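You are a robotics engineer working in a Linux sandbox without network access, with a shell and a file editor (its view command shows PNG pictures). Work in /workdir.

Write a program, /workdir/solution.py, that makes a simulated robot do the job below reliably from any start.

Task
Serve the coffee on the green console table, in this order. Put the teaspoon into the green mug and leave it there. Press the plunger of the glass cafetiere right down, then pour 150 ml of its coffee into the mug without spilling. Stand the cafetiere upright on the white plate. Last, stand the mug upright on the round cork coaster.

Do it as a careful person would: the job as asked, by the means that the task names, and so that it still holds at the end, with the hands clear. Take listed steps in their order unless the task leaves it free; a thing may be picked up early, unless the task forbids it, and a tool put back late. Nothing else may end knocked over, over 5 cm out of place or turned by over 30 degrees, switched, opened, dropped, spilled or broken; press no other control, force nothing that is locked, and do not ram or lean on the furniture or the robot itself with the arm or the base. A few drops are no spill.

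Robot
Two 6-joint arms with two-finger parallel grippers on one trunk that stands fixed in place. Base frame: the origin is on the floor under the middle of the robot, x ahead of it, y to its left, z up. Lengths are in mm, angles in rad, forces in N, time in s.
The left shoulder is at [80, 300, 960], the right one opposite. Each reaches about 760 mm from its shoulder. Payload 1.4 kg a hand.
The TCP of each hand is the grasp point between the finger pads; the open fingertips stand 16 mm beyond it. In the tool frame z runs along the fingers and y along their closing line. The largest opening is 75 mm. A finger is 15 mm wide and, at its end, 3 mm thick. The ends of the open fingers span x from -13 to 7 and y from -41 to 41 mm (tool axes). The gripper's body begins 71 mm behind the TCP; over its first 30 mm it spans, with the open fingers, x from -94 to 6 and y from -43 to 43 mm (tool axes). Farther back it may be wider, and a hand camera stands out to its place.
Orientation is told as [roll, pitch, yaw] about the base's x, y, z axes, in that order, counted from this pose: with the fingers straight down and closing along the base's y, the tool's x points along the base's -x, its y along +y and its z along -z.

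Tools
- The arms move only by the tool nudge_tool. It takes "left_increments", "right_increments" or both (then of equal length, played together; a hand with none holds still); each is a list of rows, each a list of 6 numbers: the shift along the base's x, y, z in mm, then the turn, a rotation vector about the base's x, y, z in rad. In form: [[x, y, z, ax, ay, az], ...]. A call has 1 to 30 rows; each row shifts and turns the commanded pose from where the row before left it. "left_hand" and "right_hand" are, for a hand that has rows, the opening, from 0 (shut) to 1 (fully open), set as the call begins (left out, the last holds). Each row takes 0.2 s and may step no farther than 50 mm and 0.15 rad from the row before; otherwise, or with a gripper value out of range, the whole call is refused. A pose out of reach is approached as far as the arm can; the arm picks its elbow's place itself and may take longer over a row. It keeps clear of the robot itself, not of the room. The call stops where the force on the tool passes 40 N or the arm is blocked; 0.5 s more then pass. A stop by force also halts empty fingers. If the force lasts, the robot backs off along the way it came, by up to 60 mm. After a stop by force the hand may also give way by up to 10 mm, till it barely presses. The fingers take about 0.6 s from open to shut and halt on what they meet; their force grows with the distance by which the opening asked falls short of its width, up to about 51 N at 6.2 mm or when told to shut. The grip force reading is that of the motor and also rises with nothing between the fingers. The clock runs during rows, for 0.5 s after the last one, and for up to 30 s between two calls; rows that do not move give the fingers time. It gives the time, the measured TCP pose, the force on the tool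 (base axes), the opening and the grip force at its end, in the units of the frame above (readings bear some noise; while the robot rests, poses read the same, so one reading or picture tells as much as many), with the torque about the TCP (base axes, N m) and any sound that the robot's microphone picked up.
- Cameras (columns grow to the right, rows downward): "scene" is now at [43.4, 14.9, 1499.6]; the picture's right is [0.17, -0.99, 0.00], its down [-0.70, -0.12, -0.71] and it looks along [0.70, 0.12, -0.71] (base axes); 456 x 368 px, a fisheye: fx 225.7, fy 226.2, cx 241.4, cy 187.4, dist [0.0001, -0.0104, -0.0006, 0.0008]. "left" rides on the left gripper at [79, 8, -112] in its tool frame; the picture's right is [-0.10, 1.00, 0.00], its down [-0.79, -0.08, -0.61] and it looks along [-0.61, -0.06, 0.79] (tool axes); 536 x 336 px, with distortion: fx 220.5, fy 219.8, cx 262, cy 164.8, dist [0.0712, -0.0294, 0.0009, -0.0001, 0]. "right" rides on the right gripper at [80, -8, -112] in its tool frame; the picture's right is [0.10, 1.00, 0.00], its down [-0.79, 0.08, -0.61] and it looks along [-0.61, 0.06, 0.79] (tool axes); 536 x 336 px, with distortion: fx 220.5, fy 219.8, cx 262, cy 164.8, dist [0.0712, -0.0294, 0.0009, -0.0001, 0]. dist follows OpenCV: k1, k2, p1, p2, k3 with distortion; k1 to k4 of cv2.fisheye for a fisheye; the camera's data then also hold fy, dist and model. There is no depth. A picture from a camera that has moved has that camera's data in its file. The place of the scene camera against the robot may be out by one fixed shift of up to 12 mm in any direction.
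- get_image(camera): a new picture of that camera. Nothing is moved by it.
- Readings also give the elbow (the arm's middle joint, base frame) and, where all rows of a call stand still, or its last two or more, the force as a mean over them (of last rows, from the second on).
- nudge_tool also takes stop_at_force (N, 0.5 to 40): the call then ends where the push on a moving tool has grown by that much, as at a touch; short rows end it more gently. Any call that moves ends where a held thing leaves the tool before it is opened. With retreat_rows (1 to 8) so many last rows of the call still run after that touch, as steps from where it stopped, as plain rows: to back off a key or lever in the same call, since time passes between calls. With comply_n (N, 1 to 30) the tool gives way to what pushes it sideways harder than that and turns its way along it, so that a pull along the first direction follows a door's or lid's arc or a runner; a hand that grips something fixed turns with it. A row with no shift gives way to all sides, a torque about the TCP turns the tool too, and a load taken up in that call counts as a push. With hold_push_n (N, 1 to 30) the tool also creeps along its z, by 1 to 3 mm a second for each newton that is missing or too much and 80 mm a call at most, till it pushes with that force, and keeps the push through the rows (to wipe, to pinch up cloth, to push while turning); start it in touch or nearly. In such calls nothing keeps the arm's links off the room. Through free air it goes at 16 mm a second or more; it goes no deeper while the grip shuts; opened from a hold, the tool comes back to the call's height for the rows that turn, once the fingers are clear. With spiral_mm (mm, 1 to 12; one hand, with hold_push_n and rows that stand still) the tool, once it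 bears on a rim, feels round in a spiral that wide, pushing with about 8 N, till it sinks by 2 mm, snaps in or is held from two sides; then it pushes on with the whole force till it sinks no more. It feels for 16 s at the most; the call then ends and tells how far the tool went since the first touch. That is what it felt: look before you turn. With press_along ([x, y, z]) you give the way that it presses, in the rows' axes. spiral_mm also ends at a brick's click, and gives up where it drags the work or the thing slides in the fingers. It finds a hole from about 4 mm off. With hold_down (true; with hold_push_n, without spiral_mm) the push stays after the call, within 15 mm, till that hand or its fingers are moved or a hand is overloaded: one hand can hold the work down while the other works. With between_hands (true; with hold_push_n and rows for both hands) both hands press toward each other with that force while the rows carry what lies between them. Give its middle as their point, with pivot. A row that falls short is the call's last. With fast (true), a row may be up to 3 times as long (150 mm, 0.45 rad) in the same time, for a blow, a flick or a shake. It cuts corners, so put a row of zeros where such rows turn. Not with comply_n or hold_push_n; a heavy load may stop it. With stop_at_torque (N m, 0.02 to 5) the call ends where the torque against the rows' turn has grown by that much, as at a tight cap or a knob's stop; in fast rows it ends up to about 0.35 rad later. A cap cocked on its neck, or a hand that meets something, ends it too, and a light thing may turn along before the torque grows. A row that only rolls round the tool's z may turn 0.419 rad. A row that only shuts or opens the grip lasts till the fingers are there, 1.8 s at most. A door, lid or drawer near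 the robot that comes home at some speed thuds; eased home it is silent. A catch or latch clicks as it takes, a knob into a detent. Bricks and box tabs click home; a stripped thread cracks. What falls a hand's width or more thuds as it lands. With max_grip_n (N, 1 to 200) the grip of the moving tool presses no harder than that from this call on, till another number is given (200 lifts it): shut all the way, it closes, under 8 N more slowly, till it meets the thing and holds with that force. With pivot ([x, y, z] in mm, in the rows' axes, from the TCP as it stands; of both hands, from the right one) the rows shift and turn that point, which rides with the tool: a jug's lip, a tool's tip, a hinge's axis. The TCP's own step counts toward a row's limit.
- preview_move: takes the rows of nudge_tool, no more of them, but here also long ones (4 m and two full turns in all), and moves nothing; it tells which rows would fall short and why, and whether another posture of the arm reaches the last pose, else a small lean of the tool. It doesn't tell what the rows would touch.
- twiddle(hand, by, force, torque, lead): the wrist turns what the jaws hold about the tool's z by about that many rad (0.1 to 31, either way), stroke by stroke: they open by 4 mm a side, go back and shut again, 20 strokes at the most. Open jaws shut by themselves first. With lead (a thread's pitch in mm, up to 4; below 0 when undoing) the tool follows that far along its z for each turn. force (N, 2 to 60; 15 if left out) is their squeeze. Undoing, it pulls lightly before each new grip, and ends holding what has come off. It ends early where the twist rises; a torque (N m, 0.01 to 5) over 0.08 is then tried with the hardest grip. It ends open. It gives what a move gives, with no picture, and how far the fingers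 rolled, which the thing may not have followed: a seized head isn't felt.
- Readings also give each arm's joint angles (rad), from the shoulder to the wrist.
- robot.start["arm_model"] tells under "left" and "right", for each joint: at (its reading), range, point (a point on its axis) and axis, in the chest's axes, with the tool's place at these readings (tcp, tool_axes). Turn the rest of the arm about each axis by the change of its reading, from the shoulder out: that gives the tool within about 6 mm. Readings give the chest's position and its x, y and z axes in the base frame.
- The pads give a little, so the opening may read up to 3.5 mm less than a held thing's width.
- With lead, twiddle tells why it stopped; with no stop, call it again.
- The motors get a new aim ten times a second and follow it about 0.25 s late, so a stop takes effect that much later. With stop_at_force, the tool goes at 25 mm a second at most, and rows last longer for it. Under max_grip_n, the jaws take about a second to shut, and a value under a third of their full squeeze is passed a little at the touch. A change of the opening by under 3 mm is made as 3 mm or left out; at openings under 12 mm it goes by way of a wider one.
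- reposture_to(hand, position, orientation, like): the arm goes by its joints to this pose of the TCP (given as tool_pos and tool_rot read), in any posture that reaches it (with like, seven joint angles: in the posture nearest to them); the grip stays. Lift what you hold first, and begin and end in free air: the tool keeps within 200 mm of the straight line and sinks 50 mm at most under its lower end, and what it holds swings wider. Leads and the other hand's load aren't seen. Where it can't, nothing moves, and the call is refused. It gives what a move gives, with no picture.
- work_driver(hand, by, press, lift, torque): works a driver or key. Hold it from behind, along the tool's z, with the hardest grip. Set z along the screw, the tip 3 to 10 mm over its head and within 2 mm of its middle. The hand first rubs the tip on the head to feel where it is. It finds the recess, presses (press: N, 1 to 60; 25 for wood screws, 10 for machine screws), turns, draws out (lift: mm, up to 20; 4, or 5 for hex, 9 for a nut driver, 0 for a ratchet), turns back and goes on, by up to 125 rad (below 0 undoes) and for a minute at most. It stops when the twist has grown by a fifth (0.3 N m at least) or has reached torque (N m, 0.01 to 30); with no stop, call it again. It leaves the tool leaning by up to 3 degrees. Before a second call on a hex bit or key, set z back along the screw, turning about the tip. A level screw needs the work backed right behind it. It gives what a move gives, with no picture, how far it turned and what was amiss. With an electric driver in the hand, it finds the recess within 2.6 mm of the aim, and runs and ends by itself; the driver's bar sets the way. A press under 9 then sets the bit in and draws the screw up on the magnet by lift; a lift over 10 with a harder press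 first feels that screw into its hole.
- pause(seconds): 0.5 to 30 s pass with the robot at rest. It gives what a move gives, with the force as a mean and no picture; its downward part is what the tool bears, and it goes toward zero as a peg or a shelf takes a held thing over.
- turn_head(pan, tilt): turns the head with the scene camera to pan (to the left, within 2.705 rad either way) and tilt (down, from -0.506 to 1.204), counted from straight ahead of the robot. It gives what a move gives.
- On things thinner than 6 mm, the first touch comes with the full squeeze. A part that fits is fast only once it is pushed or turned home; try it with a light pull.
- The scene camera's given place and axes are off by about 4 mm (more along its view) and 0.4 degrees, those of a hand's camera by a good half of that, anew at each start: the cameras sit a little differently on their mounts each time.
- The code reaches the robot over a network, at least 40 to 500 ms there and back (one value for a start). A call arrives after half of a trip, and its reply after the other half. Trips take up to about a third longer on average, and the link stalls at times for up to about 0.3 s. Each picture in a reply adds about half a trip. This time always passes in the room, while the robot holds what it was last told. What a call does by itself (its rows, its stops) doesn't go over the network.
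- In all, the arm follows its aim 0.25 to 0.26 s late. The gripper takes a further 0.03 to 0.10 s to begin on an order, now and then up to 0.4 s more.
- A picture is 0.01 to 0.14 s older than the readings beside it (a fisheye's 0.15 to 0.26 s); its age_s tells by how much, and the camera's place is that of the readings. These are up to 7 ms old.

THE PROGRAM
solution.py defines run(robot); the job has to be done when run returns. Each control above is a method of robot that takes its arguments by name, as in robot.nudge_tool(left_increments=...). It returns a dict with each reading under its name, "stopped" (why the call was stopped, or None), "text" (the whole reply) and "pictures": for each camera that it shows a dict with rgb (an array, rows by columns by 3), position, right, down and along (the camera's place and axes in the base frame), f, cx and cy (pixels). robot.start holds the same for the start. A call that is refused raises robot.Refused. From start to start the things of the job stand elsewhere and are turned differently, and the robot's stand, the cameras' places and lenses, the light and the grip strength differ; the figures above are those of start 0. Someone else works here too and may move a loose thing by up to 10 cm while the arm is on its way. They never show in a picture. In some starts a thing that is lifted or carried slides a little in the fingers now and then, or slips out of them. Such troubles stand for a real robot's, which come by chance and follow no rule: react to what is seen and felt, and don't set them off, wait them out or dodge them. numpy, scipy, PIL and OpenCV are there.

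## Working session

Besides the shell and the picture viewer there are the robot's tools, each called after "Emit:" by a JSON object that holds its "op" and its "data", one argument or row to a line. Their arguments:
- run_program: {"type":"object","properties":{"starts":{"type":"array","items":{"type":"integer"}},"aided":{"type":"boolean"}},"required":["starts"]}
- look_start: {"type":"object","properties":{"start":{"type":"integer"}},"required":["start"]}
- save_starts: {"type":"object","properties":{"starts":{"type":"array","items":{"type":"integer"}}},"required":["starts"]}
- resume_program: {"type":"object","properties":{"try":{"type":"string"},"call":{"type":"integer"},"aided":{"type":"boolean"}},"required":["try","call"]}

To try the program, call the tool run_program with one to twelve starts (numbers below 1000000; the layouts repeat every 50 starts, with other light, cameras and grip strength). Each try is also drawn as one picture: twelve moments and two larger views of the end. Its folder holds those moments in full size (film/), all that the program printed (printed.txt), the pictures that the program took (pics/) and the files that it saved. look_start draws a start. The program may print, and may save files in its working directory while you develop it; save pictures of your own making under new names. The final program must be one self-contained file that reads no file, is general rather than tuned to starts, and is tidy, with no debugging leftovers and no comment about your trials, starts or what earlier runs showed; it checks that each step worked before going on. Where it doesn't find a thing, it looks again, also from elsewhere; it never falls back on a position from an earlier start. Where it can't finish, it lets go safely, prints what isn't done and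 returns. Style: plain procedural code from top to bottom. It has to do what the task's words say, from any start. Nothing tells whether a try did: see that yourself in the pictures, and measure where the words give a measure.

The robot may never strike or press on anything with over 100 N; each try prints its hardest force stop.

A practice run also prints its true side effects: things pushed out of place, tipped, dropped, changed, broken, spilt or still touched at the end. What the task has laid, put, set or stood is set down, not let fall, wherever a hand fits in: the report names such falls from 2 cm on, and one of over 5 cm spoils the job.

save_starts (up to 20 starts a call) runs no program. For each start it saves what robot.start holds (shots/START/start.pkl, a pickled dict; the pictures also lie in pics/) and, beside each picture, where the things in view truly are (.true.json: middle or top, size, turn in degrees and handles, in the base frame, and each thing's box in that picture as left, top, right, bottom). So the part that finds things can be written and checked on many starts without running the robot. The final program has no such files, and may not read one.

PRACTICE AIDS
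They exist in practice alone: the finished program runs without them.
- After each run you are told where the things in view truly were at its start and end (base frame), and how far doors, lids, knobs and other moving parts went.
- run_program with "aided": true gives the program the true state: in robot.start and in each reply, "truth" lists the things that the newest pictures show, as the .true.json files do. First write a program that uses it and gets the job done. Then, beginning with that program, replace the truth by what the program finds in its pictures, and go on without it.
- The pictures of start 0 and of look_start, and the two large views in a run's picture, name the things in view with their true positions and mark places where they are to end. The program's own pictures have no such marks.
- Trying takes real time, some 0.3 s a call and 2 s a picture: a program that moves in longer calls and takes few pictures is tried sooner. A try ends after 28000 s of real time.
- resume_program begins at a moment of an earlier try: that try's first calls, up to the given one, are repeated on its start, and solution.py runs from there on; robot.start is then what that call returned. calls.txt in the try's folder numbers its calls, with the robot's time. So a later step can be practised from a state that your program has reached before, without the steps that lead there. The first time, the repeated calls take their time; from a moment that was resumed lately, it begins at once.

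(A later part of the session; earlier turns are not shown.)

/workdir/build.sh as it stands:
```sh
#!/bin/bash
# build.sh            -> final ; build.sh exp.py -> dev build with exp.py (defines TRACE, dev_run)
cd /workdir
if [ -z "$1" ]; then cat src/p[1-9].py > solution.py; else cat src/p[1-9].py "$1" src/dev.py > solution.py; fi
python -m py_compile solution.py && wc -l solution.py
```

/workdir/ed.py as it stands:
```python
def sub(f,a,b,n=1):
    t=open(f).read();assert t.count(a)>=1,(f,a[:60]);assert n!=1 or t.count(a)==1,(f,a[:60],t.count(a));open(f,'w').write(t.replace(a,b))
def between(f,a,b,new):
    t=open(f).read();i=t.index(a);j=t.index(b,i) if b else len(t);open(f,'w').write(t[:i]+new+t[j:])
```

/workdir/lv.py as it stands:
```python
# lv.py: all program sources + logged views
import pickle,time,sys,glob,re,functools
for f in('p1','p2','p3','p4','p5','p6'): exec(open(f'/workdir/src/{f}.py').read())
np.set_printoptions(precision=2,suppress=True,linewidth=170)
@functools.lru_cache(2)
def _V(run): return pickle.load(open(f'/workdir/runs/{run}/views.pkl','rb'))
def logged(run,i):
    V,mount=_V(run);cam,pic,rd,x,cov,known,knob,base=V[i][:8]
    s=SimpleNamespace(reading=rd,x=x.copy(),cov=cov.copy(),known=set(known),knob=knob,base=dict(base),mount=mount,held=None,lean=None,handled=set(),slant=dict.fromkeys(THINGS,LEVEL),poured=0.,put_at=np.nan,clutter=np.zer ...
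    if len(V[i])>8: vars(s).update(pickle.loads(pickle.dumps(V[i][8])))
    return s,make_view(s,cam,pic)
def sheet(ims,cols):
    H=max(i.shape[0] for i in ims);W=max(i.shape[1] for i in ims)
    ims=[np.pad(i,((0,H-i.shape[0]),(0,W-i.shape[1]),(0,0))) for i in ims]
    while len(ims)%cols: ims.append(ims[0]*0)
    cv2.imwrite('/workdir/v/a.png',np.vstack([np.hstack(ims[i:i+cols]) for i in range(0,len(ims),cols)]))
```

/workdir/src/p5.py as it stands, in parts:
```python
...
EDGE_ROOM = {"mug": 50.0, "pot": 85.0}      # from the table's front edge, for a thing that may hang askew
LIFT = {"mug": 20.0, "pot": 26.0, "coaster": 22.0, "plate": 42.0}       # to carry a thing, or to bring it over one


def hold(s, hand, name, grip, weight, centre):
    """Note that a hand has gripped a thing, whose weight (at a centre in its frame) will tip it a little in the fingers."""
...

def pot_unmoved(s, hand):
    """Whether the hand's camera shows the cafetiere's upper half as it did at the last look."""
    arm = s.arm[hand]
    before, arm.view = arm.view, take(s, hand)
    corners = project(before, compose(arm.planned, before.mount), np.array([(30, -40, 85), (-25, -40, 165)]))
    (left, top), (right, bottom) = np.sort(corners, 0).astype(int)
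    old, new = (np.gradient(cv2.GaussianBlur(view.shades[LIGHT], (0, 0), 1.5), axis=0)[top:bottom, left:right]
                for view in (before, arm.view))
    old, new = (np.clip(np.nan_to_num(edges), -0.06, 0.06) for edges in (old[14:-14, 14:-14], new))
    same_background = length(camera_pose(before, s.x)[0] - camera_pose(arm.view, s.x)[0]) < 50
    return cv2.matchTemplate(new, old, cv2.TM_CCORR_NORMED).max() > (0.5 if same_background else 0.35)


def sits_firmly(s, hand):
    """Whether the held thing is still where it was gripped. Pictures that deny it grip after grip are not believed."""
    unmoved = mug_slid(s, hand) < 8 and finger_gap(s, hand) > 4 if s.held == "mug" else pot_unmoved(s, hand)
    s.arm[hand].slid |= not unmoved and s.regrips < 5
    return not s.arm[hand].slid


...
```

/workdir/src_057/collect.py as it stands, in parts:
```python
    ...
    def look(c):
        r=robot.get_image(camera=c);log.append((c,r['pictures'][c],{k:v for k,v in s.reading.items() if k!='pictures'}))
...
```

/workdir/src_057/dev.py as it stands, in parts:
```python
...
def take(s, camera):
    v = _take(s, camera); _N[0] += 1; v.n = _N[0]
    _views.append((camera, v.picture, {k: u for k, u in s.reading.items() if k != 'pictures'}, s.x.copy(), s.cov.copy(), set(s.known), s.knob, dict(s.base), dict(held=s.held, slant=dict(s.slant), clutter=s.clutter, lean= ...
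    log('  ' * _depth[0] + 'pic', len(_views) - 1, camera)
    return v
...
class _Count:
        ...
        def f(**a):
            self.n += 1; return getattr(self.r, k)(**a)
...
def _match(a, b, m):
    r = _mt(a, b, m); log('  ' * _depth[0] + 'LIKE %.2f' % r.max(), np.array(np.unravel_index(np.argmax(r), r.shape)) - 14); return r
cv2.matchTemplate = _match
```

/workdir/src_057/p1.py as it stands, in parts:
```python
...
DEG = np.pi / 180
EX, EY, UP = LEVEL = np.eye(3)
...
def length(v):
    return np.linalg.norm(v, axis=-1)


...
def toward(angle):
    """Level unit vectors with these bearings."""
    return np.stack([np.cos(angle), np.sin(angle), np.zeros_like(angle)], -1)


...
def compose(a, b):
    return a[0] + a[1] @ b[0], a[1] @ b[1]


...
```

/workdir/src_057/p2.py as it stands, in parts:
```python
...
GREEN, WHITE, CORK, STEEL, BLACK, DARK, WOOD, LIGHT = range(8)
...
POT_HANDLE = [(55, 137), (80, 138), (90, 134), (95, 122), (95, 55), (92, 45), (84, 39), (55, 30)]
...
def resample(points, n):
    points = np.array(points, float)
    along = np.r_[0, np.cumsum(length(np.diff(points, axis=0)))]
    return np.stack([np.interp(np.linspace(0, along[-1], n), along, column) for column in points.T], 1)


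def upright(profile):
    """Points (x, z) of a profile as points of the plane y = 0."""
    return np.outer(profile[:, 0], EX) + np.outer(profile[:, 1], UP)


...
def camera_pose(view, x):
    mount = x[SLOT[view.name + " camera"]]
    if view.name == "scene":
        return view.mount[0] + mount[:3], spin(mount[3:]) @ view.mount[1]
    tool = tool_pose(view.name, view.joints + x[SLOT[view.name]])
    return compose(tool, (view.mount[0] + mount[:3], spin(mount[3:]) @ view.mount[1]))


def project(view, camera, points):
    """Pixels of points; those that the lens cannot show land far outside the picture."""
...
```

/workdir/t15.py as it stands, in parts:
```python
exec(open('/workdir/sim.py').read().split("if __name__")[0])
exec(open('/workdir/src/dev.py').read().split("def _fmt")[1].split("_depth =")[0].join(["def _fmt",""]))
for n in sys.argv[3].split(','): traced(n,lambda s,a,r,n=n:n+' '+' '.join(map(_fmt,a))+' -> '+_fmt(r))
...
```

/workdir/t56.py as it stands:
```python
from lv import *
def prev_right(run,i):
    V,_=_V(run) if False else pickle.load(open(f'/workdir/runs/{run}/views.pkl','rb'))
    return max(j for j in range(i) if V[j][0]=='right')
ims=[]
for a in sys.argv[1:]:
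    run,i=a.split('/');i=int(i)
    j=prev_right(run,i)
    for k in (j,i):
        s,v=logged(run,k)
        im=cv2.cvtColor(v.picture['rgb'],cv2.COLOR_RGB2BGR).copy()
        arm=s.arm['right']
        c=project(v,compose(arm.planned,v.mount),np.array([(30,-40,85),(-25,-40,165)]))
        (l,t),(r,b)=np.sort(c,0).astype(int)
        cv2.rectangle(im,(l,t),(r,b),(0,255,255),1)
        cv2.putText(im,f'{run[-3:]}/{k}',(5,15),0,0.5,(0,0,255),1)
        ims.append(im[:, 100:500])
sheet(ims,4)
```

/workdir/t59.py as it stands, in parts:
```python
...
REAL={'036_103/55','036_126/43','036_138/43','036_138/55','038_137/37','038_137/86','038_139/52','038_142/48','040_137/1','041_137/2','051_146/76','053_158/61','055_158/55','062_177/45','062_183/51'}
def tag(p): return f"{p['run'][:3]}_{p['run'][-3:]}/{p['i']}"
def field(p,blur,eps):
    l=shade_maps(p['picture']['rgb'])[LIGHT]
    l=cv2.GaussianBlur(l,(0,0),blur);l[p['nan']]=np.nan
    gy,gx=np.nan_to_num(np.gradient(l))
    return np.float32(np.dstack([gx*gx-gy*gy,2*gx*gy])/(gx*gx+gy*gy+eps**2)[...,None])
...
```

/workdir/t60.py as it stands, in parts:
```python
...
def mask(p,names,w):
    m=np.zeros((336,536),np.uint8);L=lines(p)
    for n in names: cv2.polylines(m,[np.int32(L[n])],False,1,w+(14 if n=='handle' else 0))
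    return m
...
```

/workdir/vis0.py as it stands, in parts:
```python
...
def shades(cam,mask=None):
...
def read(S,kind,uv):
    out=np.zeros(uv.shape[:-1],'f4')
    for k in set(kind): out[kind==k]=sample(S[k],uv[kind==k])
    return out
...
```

```bash
cd /workdir; cat > t61.py <<'E'
from t60 import *
REAL|={'041_137/6'}
res={}
for h in D:
    F=[field(p,1.5,.03) for p in h]
    for k in range(1,len(h)):
        if h[k]['like'] is None or h[k]['run'].startswith(('040','041')) and tag(h[k]) not in REAL: continue
        for names,w in ((('handle','low','strap1','strap2'),24),(('handle','low','strap1','strap2','lid'),24)):
            m=mask(h[k],names,w)[...,None].astype(np.float32)
            a,b=F[k-1]*m,F[k]*m
            M=cv2.matchTemplate(b,a[8:-8,8:-8],cv2.TM_CCORR_NORMED)
            for R in (5,8):
                res.setdefault((names,w,R),[]).append((tag(h[k]),h[k]['like'],M[8-R:9+R,8-R:9+R].max()))
for key,rows in res.items():
    print(key)
    print(' real',' '.join('%s:%.2f'%(r[0],r[2]) for r in sorted([r for r in rows if r[0] in REAL],key=lambda r:-r[2])[:7]))
    print(' same',' '.join('%s:%.2f(%.1f)'%(r[0],r[2],r[1]) for r in sorted([r for r in rows if r[0] not in REAL],key=lambda r:r[2])[:16]))
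E
export OMP_NUM_THREADS=1 OPENBLAS_NUM_THREADS=1; time python t61.py; python t56.py 036_start126/43 051_start146/76 062_start180/113 055_start158/55
```

```text
(('handle', 'low', 'strap1', 'strap2'), 24, 5)
 real 036_126/43:0.46 051_146/76:0.43 041_137/6:0.24 055_158/55:0.21 041_137/2:0.20 038_142/48:0.19 040_137/1:0.19
 same 037_121/79:0.21(0.7) 055_167/43:0.32(1.0) 062_177/119:0.34(0.7) 062_180/113:0.34(0.2) 062_181/109:0.36(0.3) 038_134/49:0.36(0.9) 037_121/55:0.36(0.9) 062_179/112:0.37(0.3) 036_107/43:0.38(0.9) 053_157/83:0.39(0.9) 051_146/49:0.39(0.8) 039_137/39:0.39(0.8) 055_171/43:0.40(0.8) 051_149/49:0.40(0.8) 051_146/75:0.40(0.7) 036_143/55:0.41(0.9)
(('handle', 'low', 'strap1', 'strap2'), 24, 8)
 real 036_126/43:0.46 051_146/76:0.43 041_137/6:0.25 038_142/48:0.22 055_158/55:0.21 041_137/2:0.20 040_137/1:0.19
 same 037_121/79:0.21(0.7) 055_167/43:0.32(1.0) 062_177/119:0.34(0.7) 038_134/49:0.36(0.9) 062_180/113:0.37(0.2) 037_121/55:0.38(0.9) 062_179/112:0.38(0.3) 036_107/43:0.38(0.9) 053_157/83:0.39(0.9) 039_137/39:0.39(0.8) 055_171/43:0.40(0.8) 051_149/49:0.40(0.8) 051_146/75:0.40(0.7) 036_143/55:0.41(0.9) 055_166/43:0.41(0.8) 062_181/109:0.41(0.3)
(('handle', 'low', 'strap1', 'strap2', 'lid'), 24, 5)
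 real 036_126/43:0.45 051_146/76:0.40 041_137/6:0.24 041_137/2:0.19 055_158/55:0.19 040_137/1:0.18 038_142/48:0.18
 same 037_121/79:0.21(0.7) 055_167/43:0.34(1.0) 062_180/113:0.34(0.2) 062_177/119:0.35(0.7) 062_181/109:0.35(0.3) 062_179/112:0.37(0.3) 037_121/55:0.37(0.9) 038_134/49:0.38(0.9) 051_149/49:0.38(0.8) 039_137/39:0.38(0.8) 051_146/49:0.38(0.8) 053_157/83:0.39(0.9) 055_171/43:0.39(0.8) 051_146/75:0.40(0.7) 036_107/43:0.40(0.9) 038_136/49:0.40(0.8)
(('handle', 'low', 'strap1', 'strap2', 'lid'), 24, 8)
 real 036_126/43:0.45 051_146/76:0.40 041_137/6:0.25 038_142/48:0.21 041_137/2:0.19 055_158/55:0.19 040_137/1:0.18
 same 037_121/79:0.21(0.7) 055_167/43:0.34(1.0) 062_177/119:0.35(0.7) 062_180/113:0.36(0.2) 062_179/112:0.37(0.3) 038_134/49:0.38(0.9) 051_149/49:0.38(0.8) 039_137/39:0.38(0.8) 053_157/83:0.39(0.9) 037_121/55:0.39(0.9) 055_171/43:0.40(0.8) 051_146/75:0.40(0.7) 036_107/43:0.40(0.9) 038_136/49:0.40(0.8) 062_181/109:0.40(0.3) 055_166/43:0.41(0.8)
real	0m42.729s
user	0m38.793s
sys	0m3.688s
```

View /workdir/v/a.png

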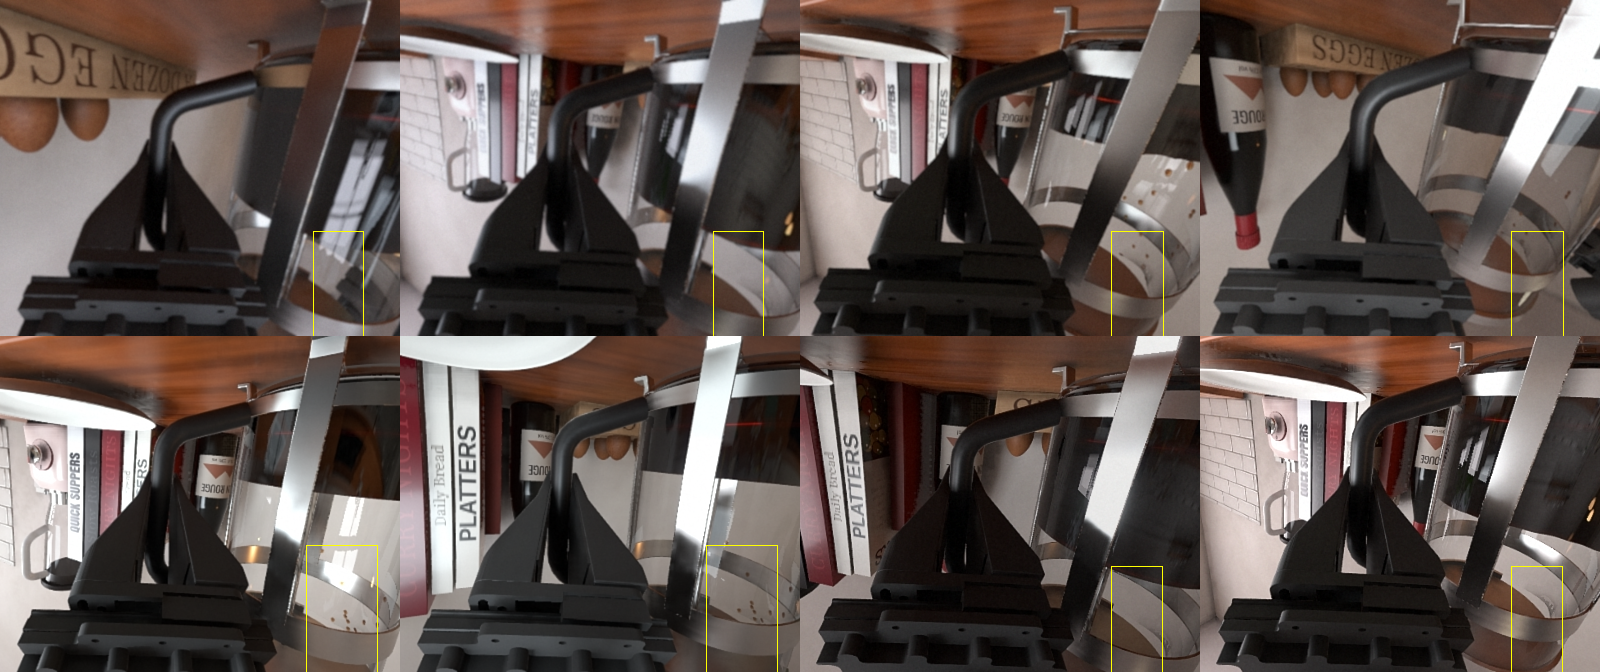

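```bash
cd /workdir; cat > t61.py <<'E'
from t60 import *
REAL|={'041_137/6'};REAL-={'036_126/43'}
FRAME=[upright(resample(POT_HANDLE[4:],8)),48*toward(np.linspace(10,-75,8)*DEG)+24*UP,48*toward(-45*DEG)+np.outer(np.linspace(15,130,8),UP)]
def mask2(p,w):
    m=np.zeros((336,536),np.float32);v=SimpleNamespace(picture=p['picture']);cam=compose(p['planned'],p['mount'])
    for l,k in zip(FRAME,w): cv2.polylines(m,[np.int32(project(v,cam,l))],False,1,k)
    return m
res={}
for h in D:
    F=[field(p,1.5,.03) for p in h]
    for k in range(1,len(h)):
        if h[k]['like'] is None or h[k]['run'].startswith(('040','041')) and tag(h[k]) not in REAL: continue
        for w in ((38,24,60),(44,44,44),(54,54,54)):
            m=mask2(h[k],w)[...,None]
            a,b=F[k-1]*m,F[k]*m
            M=cv2.matchTemplate(b,a[6:-6,6:-6],cv2.TM_CCORR_NORMED)
            near=length(h[k]['cam'][0]-h[k-1]['cam'][0])<50
            res.setdefault((w,near),[]).append((tag(h[k]),h[k]['like'],M.max()))
for key,rows in sorted(res.items()):
    print(key,len(rows))
    print(' real',' '.join('%s:%.2f'%(r[0],r[2]) for r in sorted([r for r in rows if r[0] in REAL],key=lambda r:-r[2])[:6]))
    print(' same',' '.join('%s:%.2f(%.1f)'%(r[0],r[2],r[1]) for r in sorted([r for r in rows if r[0] not in REAL],key=lambda r:r[2])[:10]))
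E
export OMP_NUM_THREADS=1 OPENBLAS_NUM_THREADS=1; time python t61.py; python t56.py 037_start121/79 055_start167/43 
```

```text
((38, 24, 60), np.False_) 257
 real 051_146/76:0.41 055_158/55:0.27 038_142/48:0.19 040_137/1:0.16 038_139/52:0.15 038_137/37:0.13
 same 037_121/79:0.20(0.7) 062_180/113:0.35(0.2) 062_177/119:0.35(0.7) 062_179/112:0.36(0.3) 055_167/43:0.37(1.0) 062_181/109:0.38(0.3) 039_137/39:0.40(0.8) 036_143/55:0.41(0.9) 038_136/49:0.41(0.8) 037_121/55:0.41(0.9)
((38, 24, 60), np.True_) 530
 real 041_137/6:0.21 041_137/2:0.20 036_138/55:0.08
 same 053_157/83:0.38(0.9) 057_158/7:0.40(0.9) 051_146/75:0.40(0.7) 061_158/3:0.42(0.8) 060_158/1:0.45(0.8) 055_164/69:0.46(0.8) 051_187/60:0.47(0.9) 062_180/124:0.48(0.8) 059_158/3:0.49(0.7) 038_139/79:0.50(0.9)
((44, 44, 44), np.False_) 257
 real 051_146/76:0.43 055_158/55:0.24 038_142/48:0.23 038_139/52:0.17 040_137/1:0.17 038_137/37:0.14
 same 037_121/79:0.21(0.7) 062_180/113:0.35(0.2) 062_181/109:0.36(0.3) 051_146/49:0.36(0.8) 062_179/112:0.36(0.3) 055_167/43:0.38(1.0) 062_177/119:0.38(0.7) 039_137/39:0.40(0.8) 036_143/55:0.40(0.9) 038_136/49:0.41(0.8)
((44, 44, 44), np.True_) 530
 real 041_137/6:0.22 041_137/2:0.21 036_138/55:0.10
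 same 057_158/7:0.43(0.9) 060_158/1:0.43(0.8) 053_157/83:0.44(0.9) 061_158/3:0.45(0.8) 051_146/75:0.46(0.7) 062_180/124:0.46(0.8) 055_164/69:0.48(0.8) 062_179/123:0.49(0.9) 059_158/3:0.51(0.7) 062_181/120:0.52(0.5)
((54, 54, 54), np.False_) 257
 real 051_146/76:0.41 055_158/55:0.25 038_142/48:0.24 040_137/1:0.17 038_139/52:0.15 062_177/45:0.14
 same 037_121/79:0.20(0.7) 062_180/113:0.32(0.2) 062_177/119:0.33(0.7) 062_181/109:0.34(0.3) 062_179/112:0.34(0.3) 051_146/49:0.35(0.8) 037_121/55:0.38(0.9) 038_136/49:0.38(0.8) 039_137/39:0.39(0.8) 055_167/43:0.39(1.0)
((54, 54, 54), np.True_) 530
 real 041_137/6:0.21 041_137/2:0.19 036_138/55:0.12
 same 057_158/7:0.39(0.9) 060_158/1:0.40(0.8) 061_158/3:0.41(0.8) 051_146/75:0.43(0.7) 053_157/83:0.44(0.9) 055_164/69:0.46(0.8) 062_180/124:0.46(0.8) 059_158/3:0.49(0.7) 062_181/120:0.50(0.5) 062_179/123:0.50(0.9)
real	1m10.880s
user	1m6.486s
sys	0m4.172s
```

```bash
cd /workdir; cat > t62.py <<'E'
exec(open('t61.py').read().split('res={}')[0])
rows=[]
for h in D:
    F=[field(p,1.5,.03) for p in h]
    for k in range(1,len(h)):
        if h[k]['like'] is None or h[k]['run'].startswith(('040','041')) or tag(h[k]) in REAL: continue
        j=k-1
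        up=lambda p: (p['cam'][1]@p['mount'][1].T@p['planned'][1].T)[2,2]
        if up(h[k])>0.98 and up(h[j])<0.9:
            js=[i for i in range(k) if up(h[i])>0.992]
            if not js: continue
            j=js[-1]
        m=mask2(h[k],(44,44,44))[...,None]
        M=cv2.matchTemplate(F[k]*m,(F[j]*m)[6:-6,6:-6],cv2.TM_CCORR_NORMED)
        rows.append((tag(h[k]),length(h[k]['cam'][0]-h[j]['cam'][0]),M.max(),h[k]['like']))
for a,b in ((0,3),(3,6),(6,10),(10,20),(20,30),(30,50),(50,100),(100,900)):
    r=sorted([r for r in rows if a<=r[1]<b],key=lambda r:r[2])
    print(a,b,len(r),'med %.2f'%np.median([k[2] for k in r]),' '.join('%s:%.2f'%(k[0],k[2]) for k in r[:6]))
E
export OMP_NUM_THREADS=1 OPENBLAS_NUM_THREADS=1; time python t62.py
```

```text
0 3 158 med 0.95 053_157/83:0.44 038_139/79:0.54 039_137/38:0.58 055_170/75:0.77 051_195/73:0.79 051_148/66:0.79
3 6 173 med 0.92 051_146/75:0.46 051_187/60:0.52 038_137/81:0.53 038_135/92:0.59 053_163/67:0.70 055_167/71:0.73
6 10 13 med 0.90 055_164/69:0.48 052_153/71:0.79 037_117/81:0.80 055_173/62:0.81 062_184/83:0.87 062_183/93:0.89
10 20 4 med 0.94 062_181/137:0.86 050_137/15:0.94 062_180/140:0.94 047_137/16:0.95
20 30 84 med 0.75 062_177/119:0.36 061_158/3:0.45 062_184/51:0.63 062_183/121:0.64 062_185/99:0.64 062_184/52:0.64
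30 50 100 med 0.76 057_158/7:0.43 060_158/1:0.43 062_180/124:0.46 062_179/123:0.49 059_158/3:0.51 062_181/120:0.52
50 100 119 med 0.81 051_187/36:0.45 058_158/24:0.47 051_187/62:0.52 036_110/56:0.52 051_168/69:0.57 038_137/55:0.57
100 900 121 med 0.54 037_121/79:0.21 062_180/113:0.35 062_181/109:0.36 051_146/49:0.36 062_179/112:0.36 055_167/43:0.38
real	0m38.354s
user	0m33.876s
sys	0m4.175s
```

```bash
cd /workdir; cp -r src src_062; cat > e.py <<'E'
from ed import *
f='src/p5.py'
between(f,'def pot_unmoved(s, hand):','def sits_firmly','''def edge_directions(view):
    """For each pixel the direction of its edge, the same whichever side is the brighter."""
    down, across = np.nan_to_num(np.gradient(cv2.GaussianBlur(view.shades[LIGHT], (0, 0), 1.5)))
    return np.stack([across ** 2 - down ** 2, 2 * across * down]) / (across ** 2 + down ** 2 + 0.03 ** 2)


def pot_unmoved(s, hand):
    """Whether the hand's camera shows the cafetiere's framework where it was at the last look."""
    arm = s.arm[hand]
    before, arm.view = arm.view, take(s, hand)
    camera, mask = compose(arm.planned, before.mount), np.zeros(before.shades.shape[1:], np.float32)
    cv2.polylines(mask, [np.int32(project(before, camera, part)) for part in POT_FRAMEWORK], False, 1, 44)
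    old, new = (np.dstack(edge_directions(view) * mask).astype(np.float32) for view in (before, arm.view))
    same_background = length(camera_pose(before, s.x)[0] - camera_pose(arm.view, s.x)[0]) < 20
    return cv2.matchTemplate(new, old[6:-6, 6:-6], cv2.TM_CCORR_NORMED).max() > (0.4 if same_background else 0.3)


''')
sub(f,'''to carry a thing, or to bring it over one
''','''to carry a thing, or to bring it over one
POT_FRAMEWORK = [upright(resample(POT_HANDLE[4:], 8)), 48 * toward(np.linspace(10, -75, 8) * DEG) + 24 * UP,
                 48 * toward(-45 * DEG) + np.outer([15, 70, 130], UP)]      # handle, lower ring and a strap
''')
sub('src/dev.py','r.shape)) - 14)','r.shape)) - 6)')
E
PYTHONPATH=/workdir python e.py; cat > t63.py <<'E'
from lv import *
import lv
_mt=cv2.matchTemplate
def mt(a,b,m):
    r=_mt(a,b,m);print('%.2f'%r.max(),end=' ');return r
cv2.matchTemplate=mt
for a in sys.argv[1:]:
    run,i=a.split('/');i=int(i)
    V=lv._V(run)[0];j=max(j for j in range(i) if V[j][0]=='right')
    s,v=logged(run,i);s.arm['right'].view=logged(run,j)[1]
    lv.take=lambda s,h:v
    print(a,end=' ');print(lv.pot_unmoved(s,'right'))
E
python t63.py 062_start179/{100,112,125} 062_start180/{101,113,126} 062_start181/{97,109,122} 062_start175/93 062_start182/112 062_start177/45 062_start183/51 055_start158/55 053_start158/61 038_start142/48; cat sm.sh
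```

```text
062_start179/100 0.74 True
062_start179/112 0.36 True
062_start179/125 0.60 True
062_start180/101 0.74 True
062_start180/113 0.33 True
062_start180/126 0.67 True
062_start181/97 0.75 True
062_start181/109 0.34 True
062_start181/122 0.77 True
062_start175/93 0.76 True
062_start182/112 0.76 True
062_start177/45 0.12 False
062_start183/51 0.12 False
055_start158/55 0.23 False
053_start158/61 0.08 False
038_start142/48 0.22 False
#!/bin/bash
# one-line summary of a run's events
for r in "$@"; do echo -n "${r#runs/}: "; grep -v "refine\|pic " $r/log.txt | awk '
/-> (undisturbed|measure|close_in|sits_firmly|lift_mug|take_pot|pinch_spoon|take_knob|peep|twist_pot) False/{printf "!%s@%d ", $3, $1}
/-> has_moved True/{printf "MOVED@%d ", $1}
/stopped|blocked/{ if ($2==".") printf "STOP(%s)@%d ", ($0 ~ /left the tool/ ? "left" : ($0 ~ /blocked/ ? "blocked" : "force")), $1}
/LIKE/{printf "L%s ", $3}
/-> mug_slid/{printf "m%d ", $4}
$2=="move_mug"{printf "mv "} $2=="twist_pot"{printf "tw "} $2=="lay_spoon"{printf "lay "} $2=="dip_spoon"{printf "dip "} $2=="draw_spoon"{printf "draw "} $2=="fill_mug"{printf "FILL "} $2=="push_home"{printf "push "}
/LEAN None/{printf "nolean "}
/thud|crack/{printf "thud@%d ", $1}
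/ AT /{ml=$NF} END{print "ml" ml, "t" $1}'; done
```

```bash
cd /workdir; cat src/p3.py; cat src/x6.py
```

```text
# ---------------------------------------------------------------- moving
# The joints are soft and read with an offset, so each command is the wanted pose plus leads for the offsets, the
# friction, the load, and a trim that is learnt from where the arm comes to rest.

NO_BALLS = np.zeros((0, 4))


def true_pose(s, hand):
    return tool_pose(hand, true_joints(s, hand))


def finger_gap(s, hand):
    return s.reading[hand + "_finger_gap"]


def follow(s, hand, poses, weights=None, creeping=False, **options):
    """Lead the tool through poses, bearing the given weight at each. Gives the reason if the arm was stopped.

    Creeping, a joint that has got a little ahead is not turned back, which would be a jerk.
    """
    arm, rows, anchor = s.arm[hand], [], joints_for(hand, poses[0]) if creeping else true_joints(s, hand)
    for pose, weight in zip(poses, [arm.weight] * len(poses) if weights is None else weights):
        q = joints_for(hand, pose)
        moves = np.abs(q - anchor) > 0.12 * DEG
        arm.way, anchor = np.where(moves, np.sign(q - anchor), arm.way), np.where(moves, q, anchor)
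        lead = sag(hand, q, weight, arm.centre)
        q = q - s.x[SLOT[hand]] + arm.trim + lead + (FRICTION + LOAD_FRICTION * np.abs(lead)) * arm.way
        for command in line(arm.command, tool_pose(hand, np.clip(q, JOINT_LOW - LEEWAY, JOINT_HIGH + LEEWAY)), 49, 0.149):
            rows.append(np.r_[command[0] - arm.command[0], turn_between(arm.command[1], command[1])].tolist())
            arm.command = command
        arm.goal, arm.weight = pose, weight
    for first in range(0, len(rows), 30):
        s.reading = s.robot.nudge_tool(**{hand + "_increments": rows[first:first + 30]}, **options)
        stopped, short = s.reading["stopped"], next((key for key in s.reading if "out of reach" in key), None)
        if stopped or short:
            q = joints_for(hand, read_pose(s.reading, hand))
            if not stopped:         # only a stop takes the lead for the load away
                q = q + sag(hand, q, arm.weight, arm.centre)
            arm.command, arm.goal = tool_pose(hand, q), true_pose(s, hand)
            arm.trim, arm.way = np.zeros(6), np.zeros(6)
            return stopped or short
    return None


def slide(s, hand, goal, step=20.0, turn=0.1, **options):
    """Move the tool straight to a pose."""
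    return follow(s, hand, line(s.arm[hand].goal, goal, step, turn), **options)


def give(hand, pose, load):
    """By how many mm the command must lead a pose to bear a load. Beyond about 90, a call ends as blocked."""
    q = joints_for(hand, pose)
    return length(tool_pose(hand, q + sag(hand, q, *load))[0] - pose[0])


def pose_error(s, hand):
    """How far the tool is from its goal: mm, with a degree counting as two."""
    now, goal = true_pose(s, hand), s.arm[hand].goal
    return max(length(now[0] - goal[0]), 2 * length(turn_between(now[1], goal[1])) / DEG)


def learn_trim(s, hand):
    """Learn from where the tool has come to rest, free of contact: first its load's weight, then the trim."""
    arm, q = s.arm[hand], true_joints(s, hand)
    miss = joints_for(hand, arm.goal) - q
    miss -= np.where(miss * arm.way < 0, np.clip(miss, -FRICTION, FRICTION), 0)     # turning back mends this much
    if arm.weight > 0:
        per_newton = sag(hand, q, 1.0, arm.centre) * np.sqrt(STIFFNESS)
        extra = np.clip(0.8 * per_newton @ (miss * np.sqrt(STIFFNESS)) / (per_newton @ per_newton), -1.5, 1.5)
        arm.weight, miss = arm.weight + extra, miss - sag(hand, q, extra, arm.centre)
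    arm.trim = arm.trim + 0.7 * np.clip(miss, -0.05, 0.05)


def settle(s, hand, tolerance=2.5, tries=3):
    """Trim the command until the tool, free of contact, rests at its goal."""
    arm = s.arm[hand]
    for _ in range(tries):
        if pose_error(s, hand) < tolerance:
            break
        learn_trim(s, hand)
        follow(s, hand, [arm.goal])


def set_fingers(s, hand, gap):
    """Open the fingers to a gap in mm, or shut them with 0, and give the gap that they reach."""
    s.reading = s.robot.nudge_tool(**{hand + "_increments": [[0.0] * 6] * 3, hand + "_hand": gap / 75.0})
    return finger_gap(s, hand)


def cylinders(name, spot, knob=KNOB_UP):
    """Upright cylinders (x, y, radius, top, bottom) that cover a thing standing at a spot (x, y, yaw)."""
    parts = {"mug": [(0, 43, 100, 0), (55, 10, 92, 22), (74, 10, 88, 30)], "plate": [(0, 100, 20, 0)],
             "pot": [(0, 52, 192, 0), (0, 58, 20, 0), (0, 13, knob + 12, 0), (62, 9, 144, 24), (78, 9, 144, 30),
                     (93, 9, 142, 34)], "coaster": [(0, 50, 6, 0)],
             "spoon": [(0, 22, 12, 0), (-42, 16, 15, 0), (-73, 16, 8, 0), (-104, 16, 4, 0)]}[name]
    return [(*(spot[:2] + out * toward(spot[2])[:2]), radius, TABLE + top, TABLE + bottom)
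            for out, radius, top, bottom in parts]


def obstacles(s, ignore=(), spots=None):
    """Cylinders for the robot's trunk, the clutter and the things, of which some may be taken to stand at other spots."""
    found = [(0.0, 0.0, 110.0, 1600.0, 0.0), *s.clutter]
    for name in sorted(s.known - set(ignore)):
        spot = (spots or {}).get(name, s.x[SLOT[name]])
        found += cylinders(name, spot, s.knob)
        if name == "mug" and s.lean is not None:
            found.append((*(spot[:2] + 40 * toward(spot[2] + s.lean)[:2]), 20.0, TABLE + 140, TABLE + 90))
    return np.array(found)


def room_beside(name, spot, lift, solids):
    """The least gap between a thing, lifted so far at a spot, and the solids that it does not pass over."""
    own = np.array(cylinders(name, spot))[:, None]
    gaps = length(own[..., :2] - solids[:, :2]) - own[..., 2] - solids[:, 2]
    return np.min(np.where(own[..., 4] + lift > solids[:, 3] + 3, 500, gaps))


def room_around(balls, solids):
    """The least distance from balls to upright cylinders."""
    sideways = length(balls[:, None, :2] - solids[:, :2]) - solids[:, 2]
    above = balls[:, None, 2] - solids[:, 3]
    distance = np.hypot(np.maximum(sideways, 0), np.maximum(above, 0)) + np.minimum(np.maximum(sideways, above), 0)
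    return np.min(distance - balls[:, 3:])


def room_between(a, b):
    return np.min(length(a[:, None, :3] - b[:, :3]) - a[:, 3:] - b[:, 3])


def other_hand(hand):
    return "right" if hand == "left" else "left"


def balls_now(s, hand):
    return arm_balls(hand, true_joints(s, hand), finger_gap(s, hand))


def clearance(hand, q, solids, other, gap, carried=NO_BALLS):
    """The least room between an arm, with what it carries, and the table, the solids and the other arm."""
    tcp, tool = tool_pose(hand, q)
    balls = np.vstack([arm_balls(hand, q, gap), np.c_[tcp + carried[:, :3] @ tool.T, carried[:, 3]]])
    over_table = balls[(balls[:, 0] + balls[:, 3] > 300) & (balls[:, 3] > 10)]      # the fingertips may touch it
    return min(room_around(balls, solids), room_between(balls, other),
               np.min(over_table[:, 2] - over_table[:, 3] - TABLE, initial=500))


def rows_between(a, b):
    """How many rows it takes to go from one set of joint angles to another."""
    change = np.abs(b - a)
    return np.maximum(change[..., :3].sum(-1) / 0.09, change[..., 3:].sum(-1) / 0.14)


def stopovers(hand, start, goal):
    """Joint angles for poses that are raised and drawn in from the ends of a way, and for others strewn along it."""
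    chance, poses = np.random.default_rng(0), []
    for pose, (back, rise) in product((start, goal), ((0, 60), (60, 30), (0, 130), (50, 130), (130, 60), (130, 180))):
        poses.append(shifted(pose, back * unit((shoulder(hand) - pose[0]) * [1, 1, 0]) + rise * UP))
    for share in np.clip(np.linspace(-0.2, 1.2, 90), 0, 1):
        point, axes = between_poses(start, goal, share)
        shift, turn = chance.uniform([-170, -110, 10], [10, 110, 230]), chance.normal(0, 0.35, 3)
        poses.append((point + shift, spin(turn) @ axes))
    return [np.clip(joints_for(hand, pose), JOINT_LOW + 0.05, JOINT_HIGH - 0.05) for pose in poses]


def shortest_way(ends, stops, clear):
    """The joint angles, row by row, of the shortest clear way between two ends by any of these stops; None if none is."""
    nodes, legs = np.array(ends + [q for q in stops if clear(q)]), {}
    rows = np.ceil(rows_between(nodes[:, None], nodes) + 1e-6).astype(int)
    costs = rows + 2.0
    while True:
        onward, a, way = dijkstra(costs, indices=1, return_predecessors=True)[1], 0, []
        if onward[0] < 0:
            return None
        while a != 1:
            b = onward[a]
            if (a, b) not in legs:
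                halves = np.linspace(nodes[a], nodes[b], 2 * rows[a, b] + 1)
                if not all(clear(q) for q in halves[1:-1]):
                    costs[a, b] = costs[b, a] = np.inf
                    break
                legs[a, b] = list(halves[2::2])
            a, way = b, way + legs[a, b]
        else:
            return way


def travel(s, hand, goal, gap=None):
    """Go to a pose through free air, with all the room that can be had. Gives the reason if it did not get there."""
    solids, other, carried = obstacles(s), balls_now(s, other_hand(hand)), s.arm[hand].balls
    start, width = true_pose(s, hand), max(finger_gap(s, hand), gap or 0)
    nearest = min(start[0][0], goal[0][0], s.front + 30) - 20 if len(carried) else 150       # what is carried stays over the table
    ends = [joints_for(hand, pose) for pose in (start, goal)]
    at_ends = np.array([clearance(hand, q, solids, other, width, carried) for q in ends])
    for ample in (25, 12) if len(carried) else (45, 25, 12):
        def clear(q):
            wanted = min(ample, *(at_ends - 5 + ample / 8 * rows_between(q, np.array(ends))))
            return tool_pose(hand, q)[0][0] > nearest and clearance(hand, q, solids, other, width, carried) > wanted

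        way = shortest_way(ends, stopovers(hand, start, goal), clear)
        if way:
            s.arm[hand].trim, opening = np.zeros(6), {} if gap is None else {hand + "_hand": gap / 75.0}
            return follow(s, hand, [tool_pose(hand, q) for q in way], **opening)
    return "no clear way"


def rest_pose(hand):
    """Out of the scene camera's way, with the hand's camera facing the table."""
    return np.array([310.0, 410.0 * SIDE[hand], 1100.0]), aim(-25 * DEG * SIDE[hand], 38 * DEG)


def peering_pose(hand):
    """Another place from which the hand's camera sees the table."""
    return np.array([320.0, 270.0 * SIDE[hand], 1170.0]), aim(-12 * DEG * SIDE[hand], 40 * DEG)


RESTING_ARM = {hand: arm_balls(hand, joints_for(hand, rest_pose(hand)), 0) for hand in SIDE}

TRACE = 'sits_firmly mug_slid'
def dev_run(robot):
    _run(robot)
    s = _S[0]; print('read %.0f' % s.poured)
    survey(s)
    grip = mug_grips(s)[0][1]
    for _ in range(3):
        if lift_mug(s, grip): break
        survey(s); grip = mug_grips(s)[0][1]
    g = s.arm['left'].goal
    slide(s, 'left', shifted(g, 40 * UP))
    slide(s, "left", (np.array([480., 280, 1100]), aim(0, 45 * DEG)))
    goal = np.array([470., 300, 1150]), aim(0, 20 * DEG)
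    slide(s, 'left', goal)
    side = np.sign(grip[0] @ grip[1][:, 1])
    slide(s, 'left', (goal[0], aim(0, -10 * DEG, -side * 112 * DEG)))
    robot.pause(seconds=15)
    take(s, 'left'); take(s, 'scene')
```

```bash
cd /workdir; sed -i 's|/LIKE/{printf "L%s ", $3}|/LIKE/{if ($3<0.45) printf "L%s ", $3}|' sm.sh; ./build.sh src/x6.py
```

```text
2066 solution.py
```

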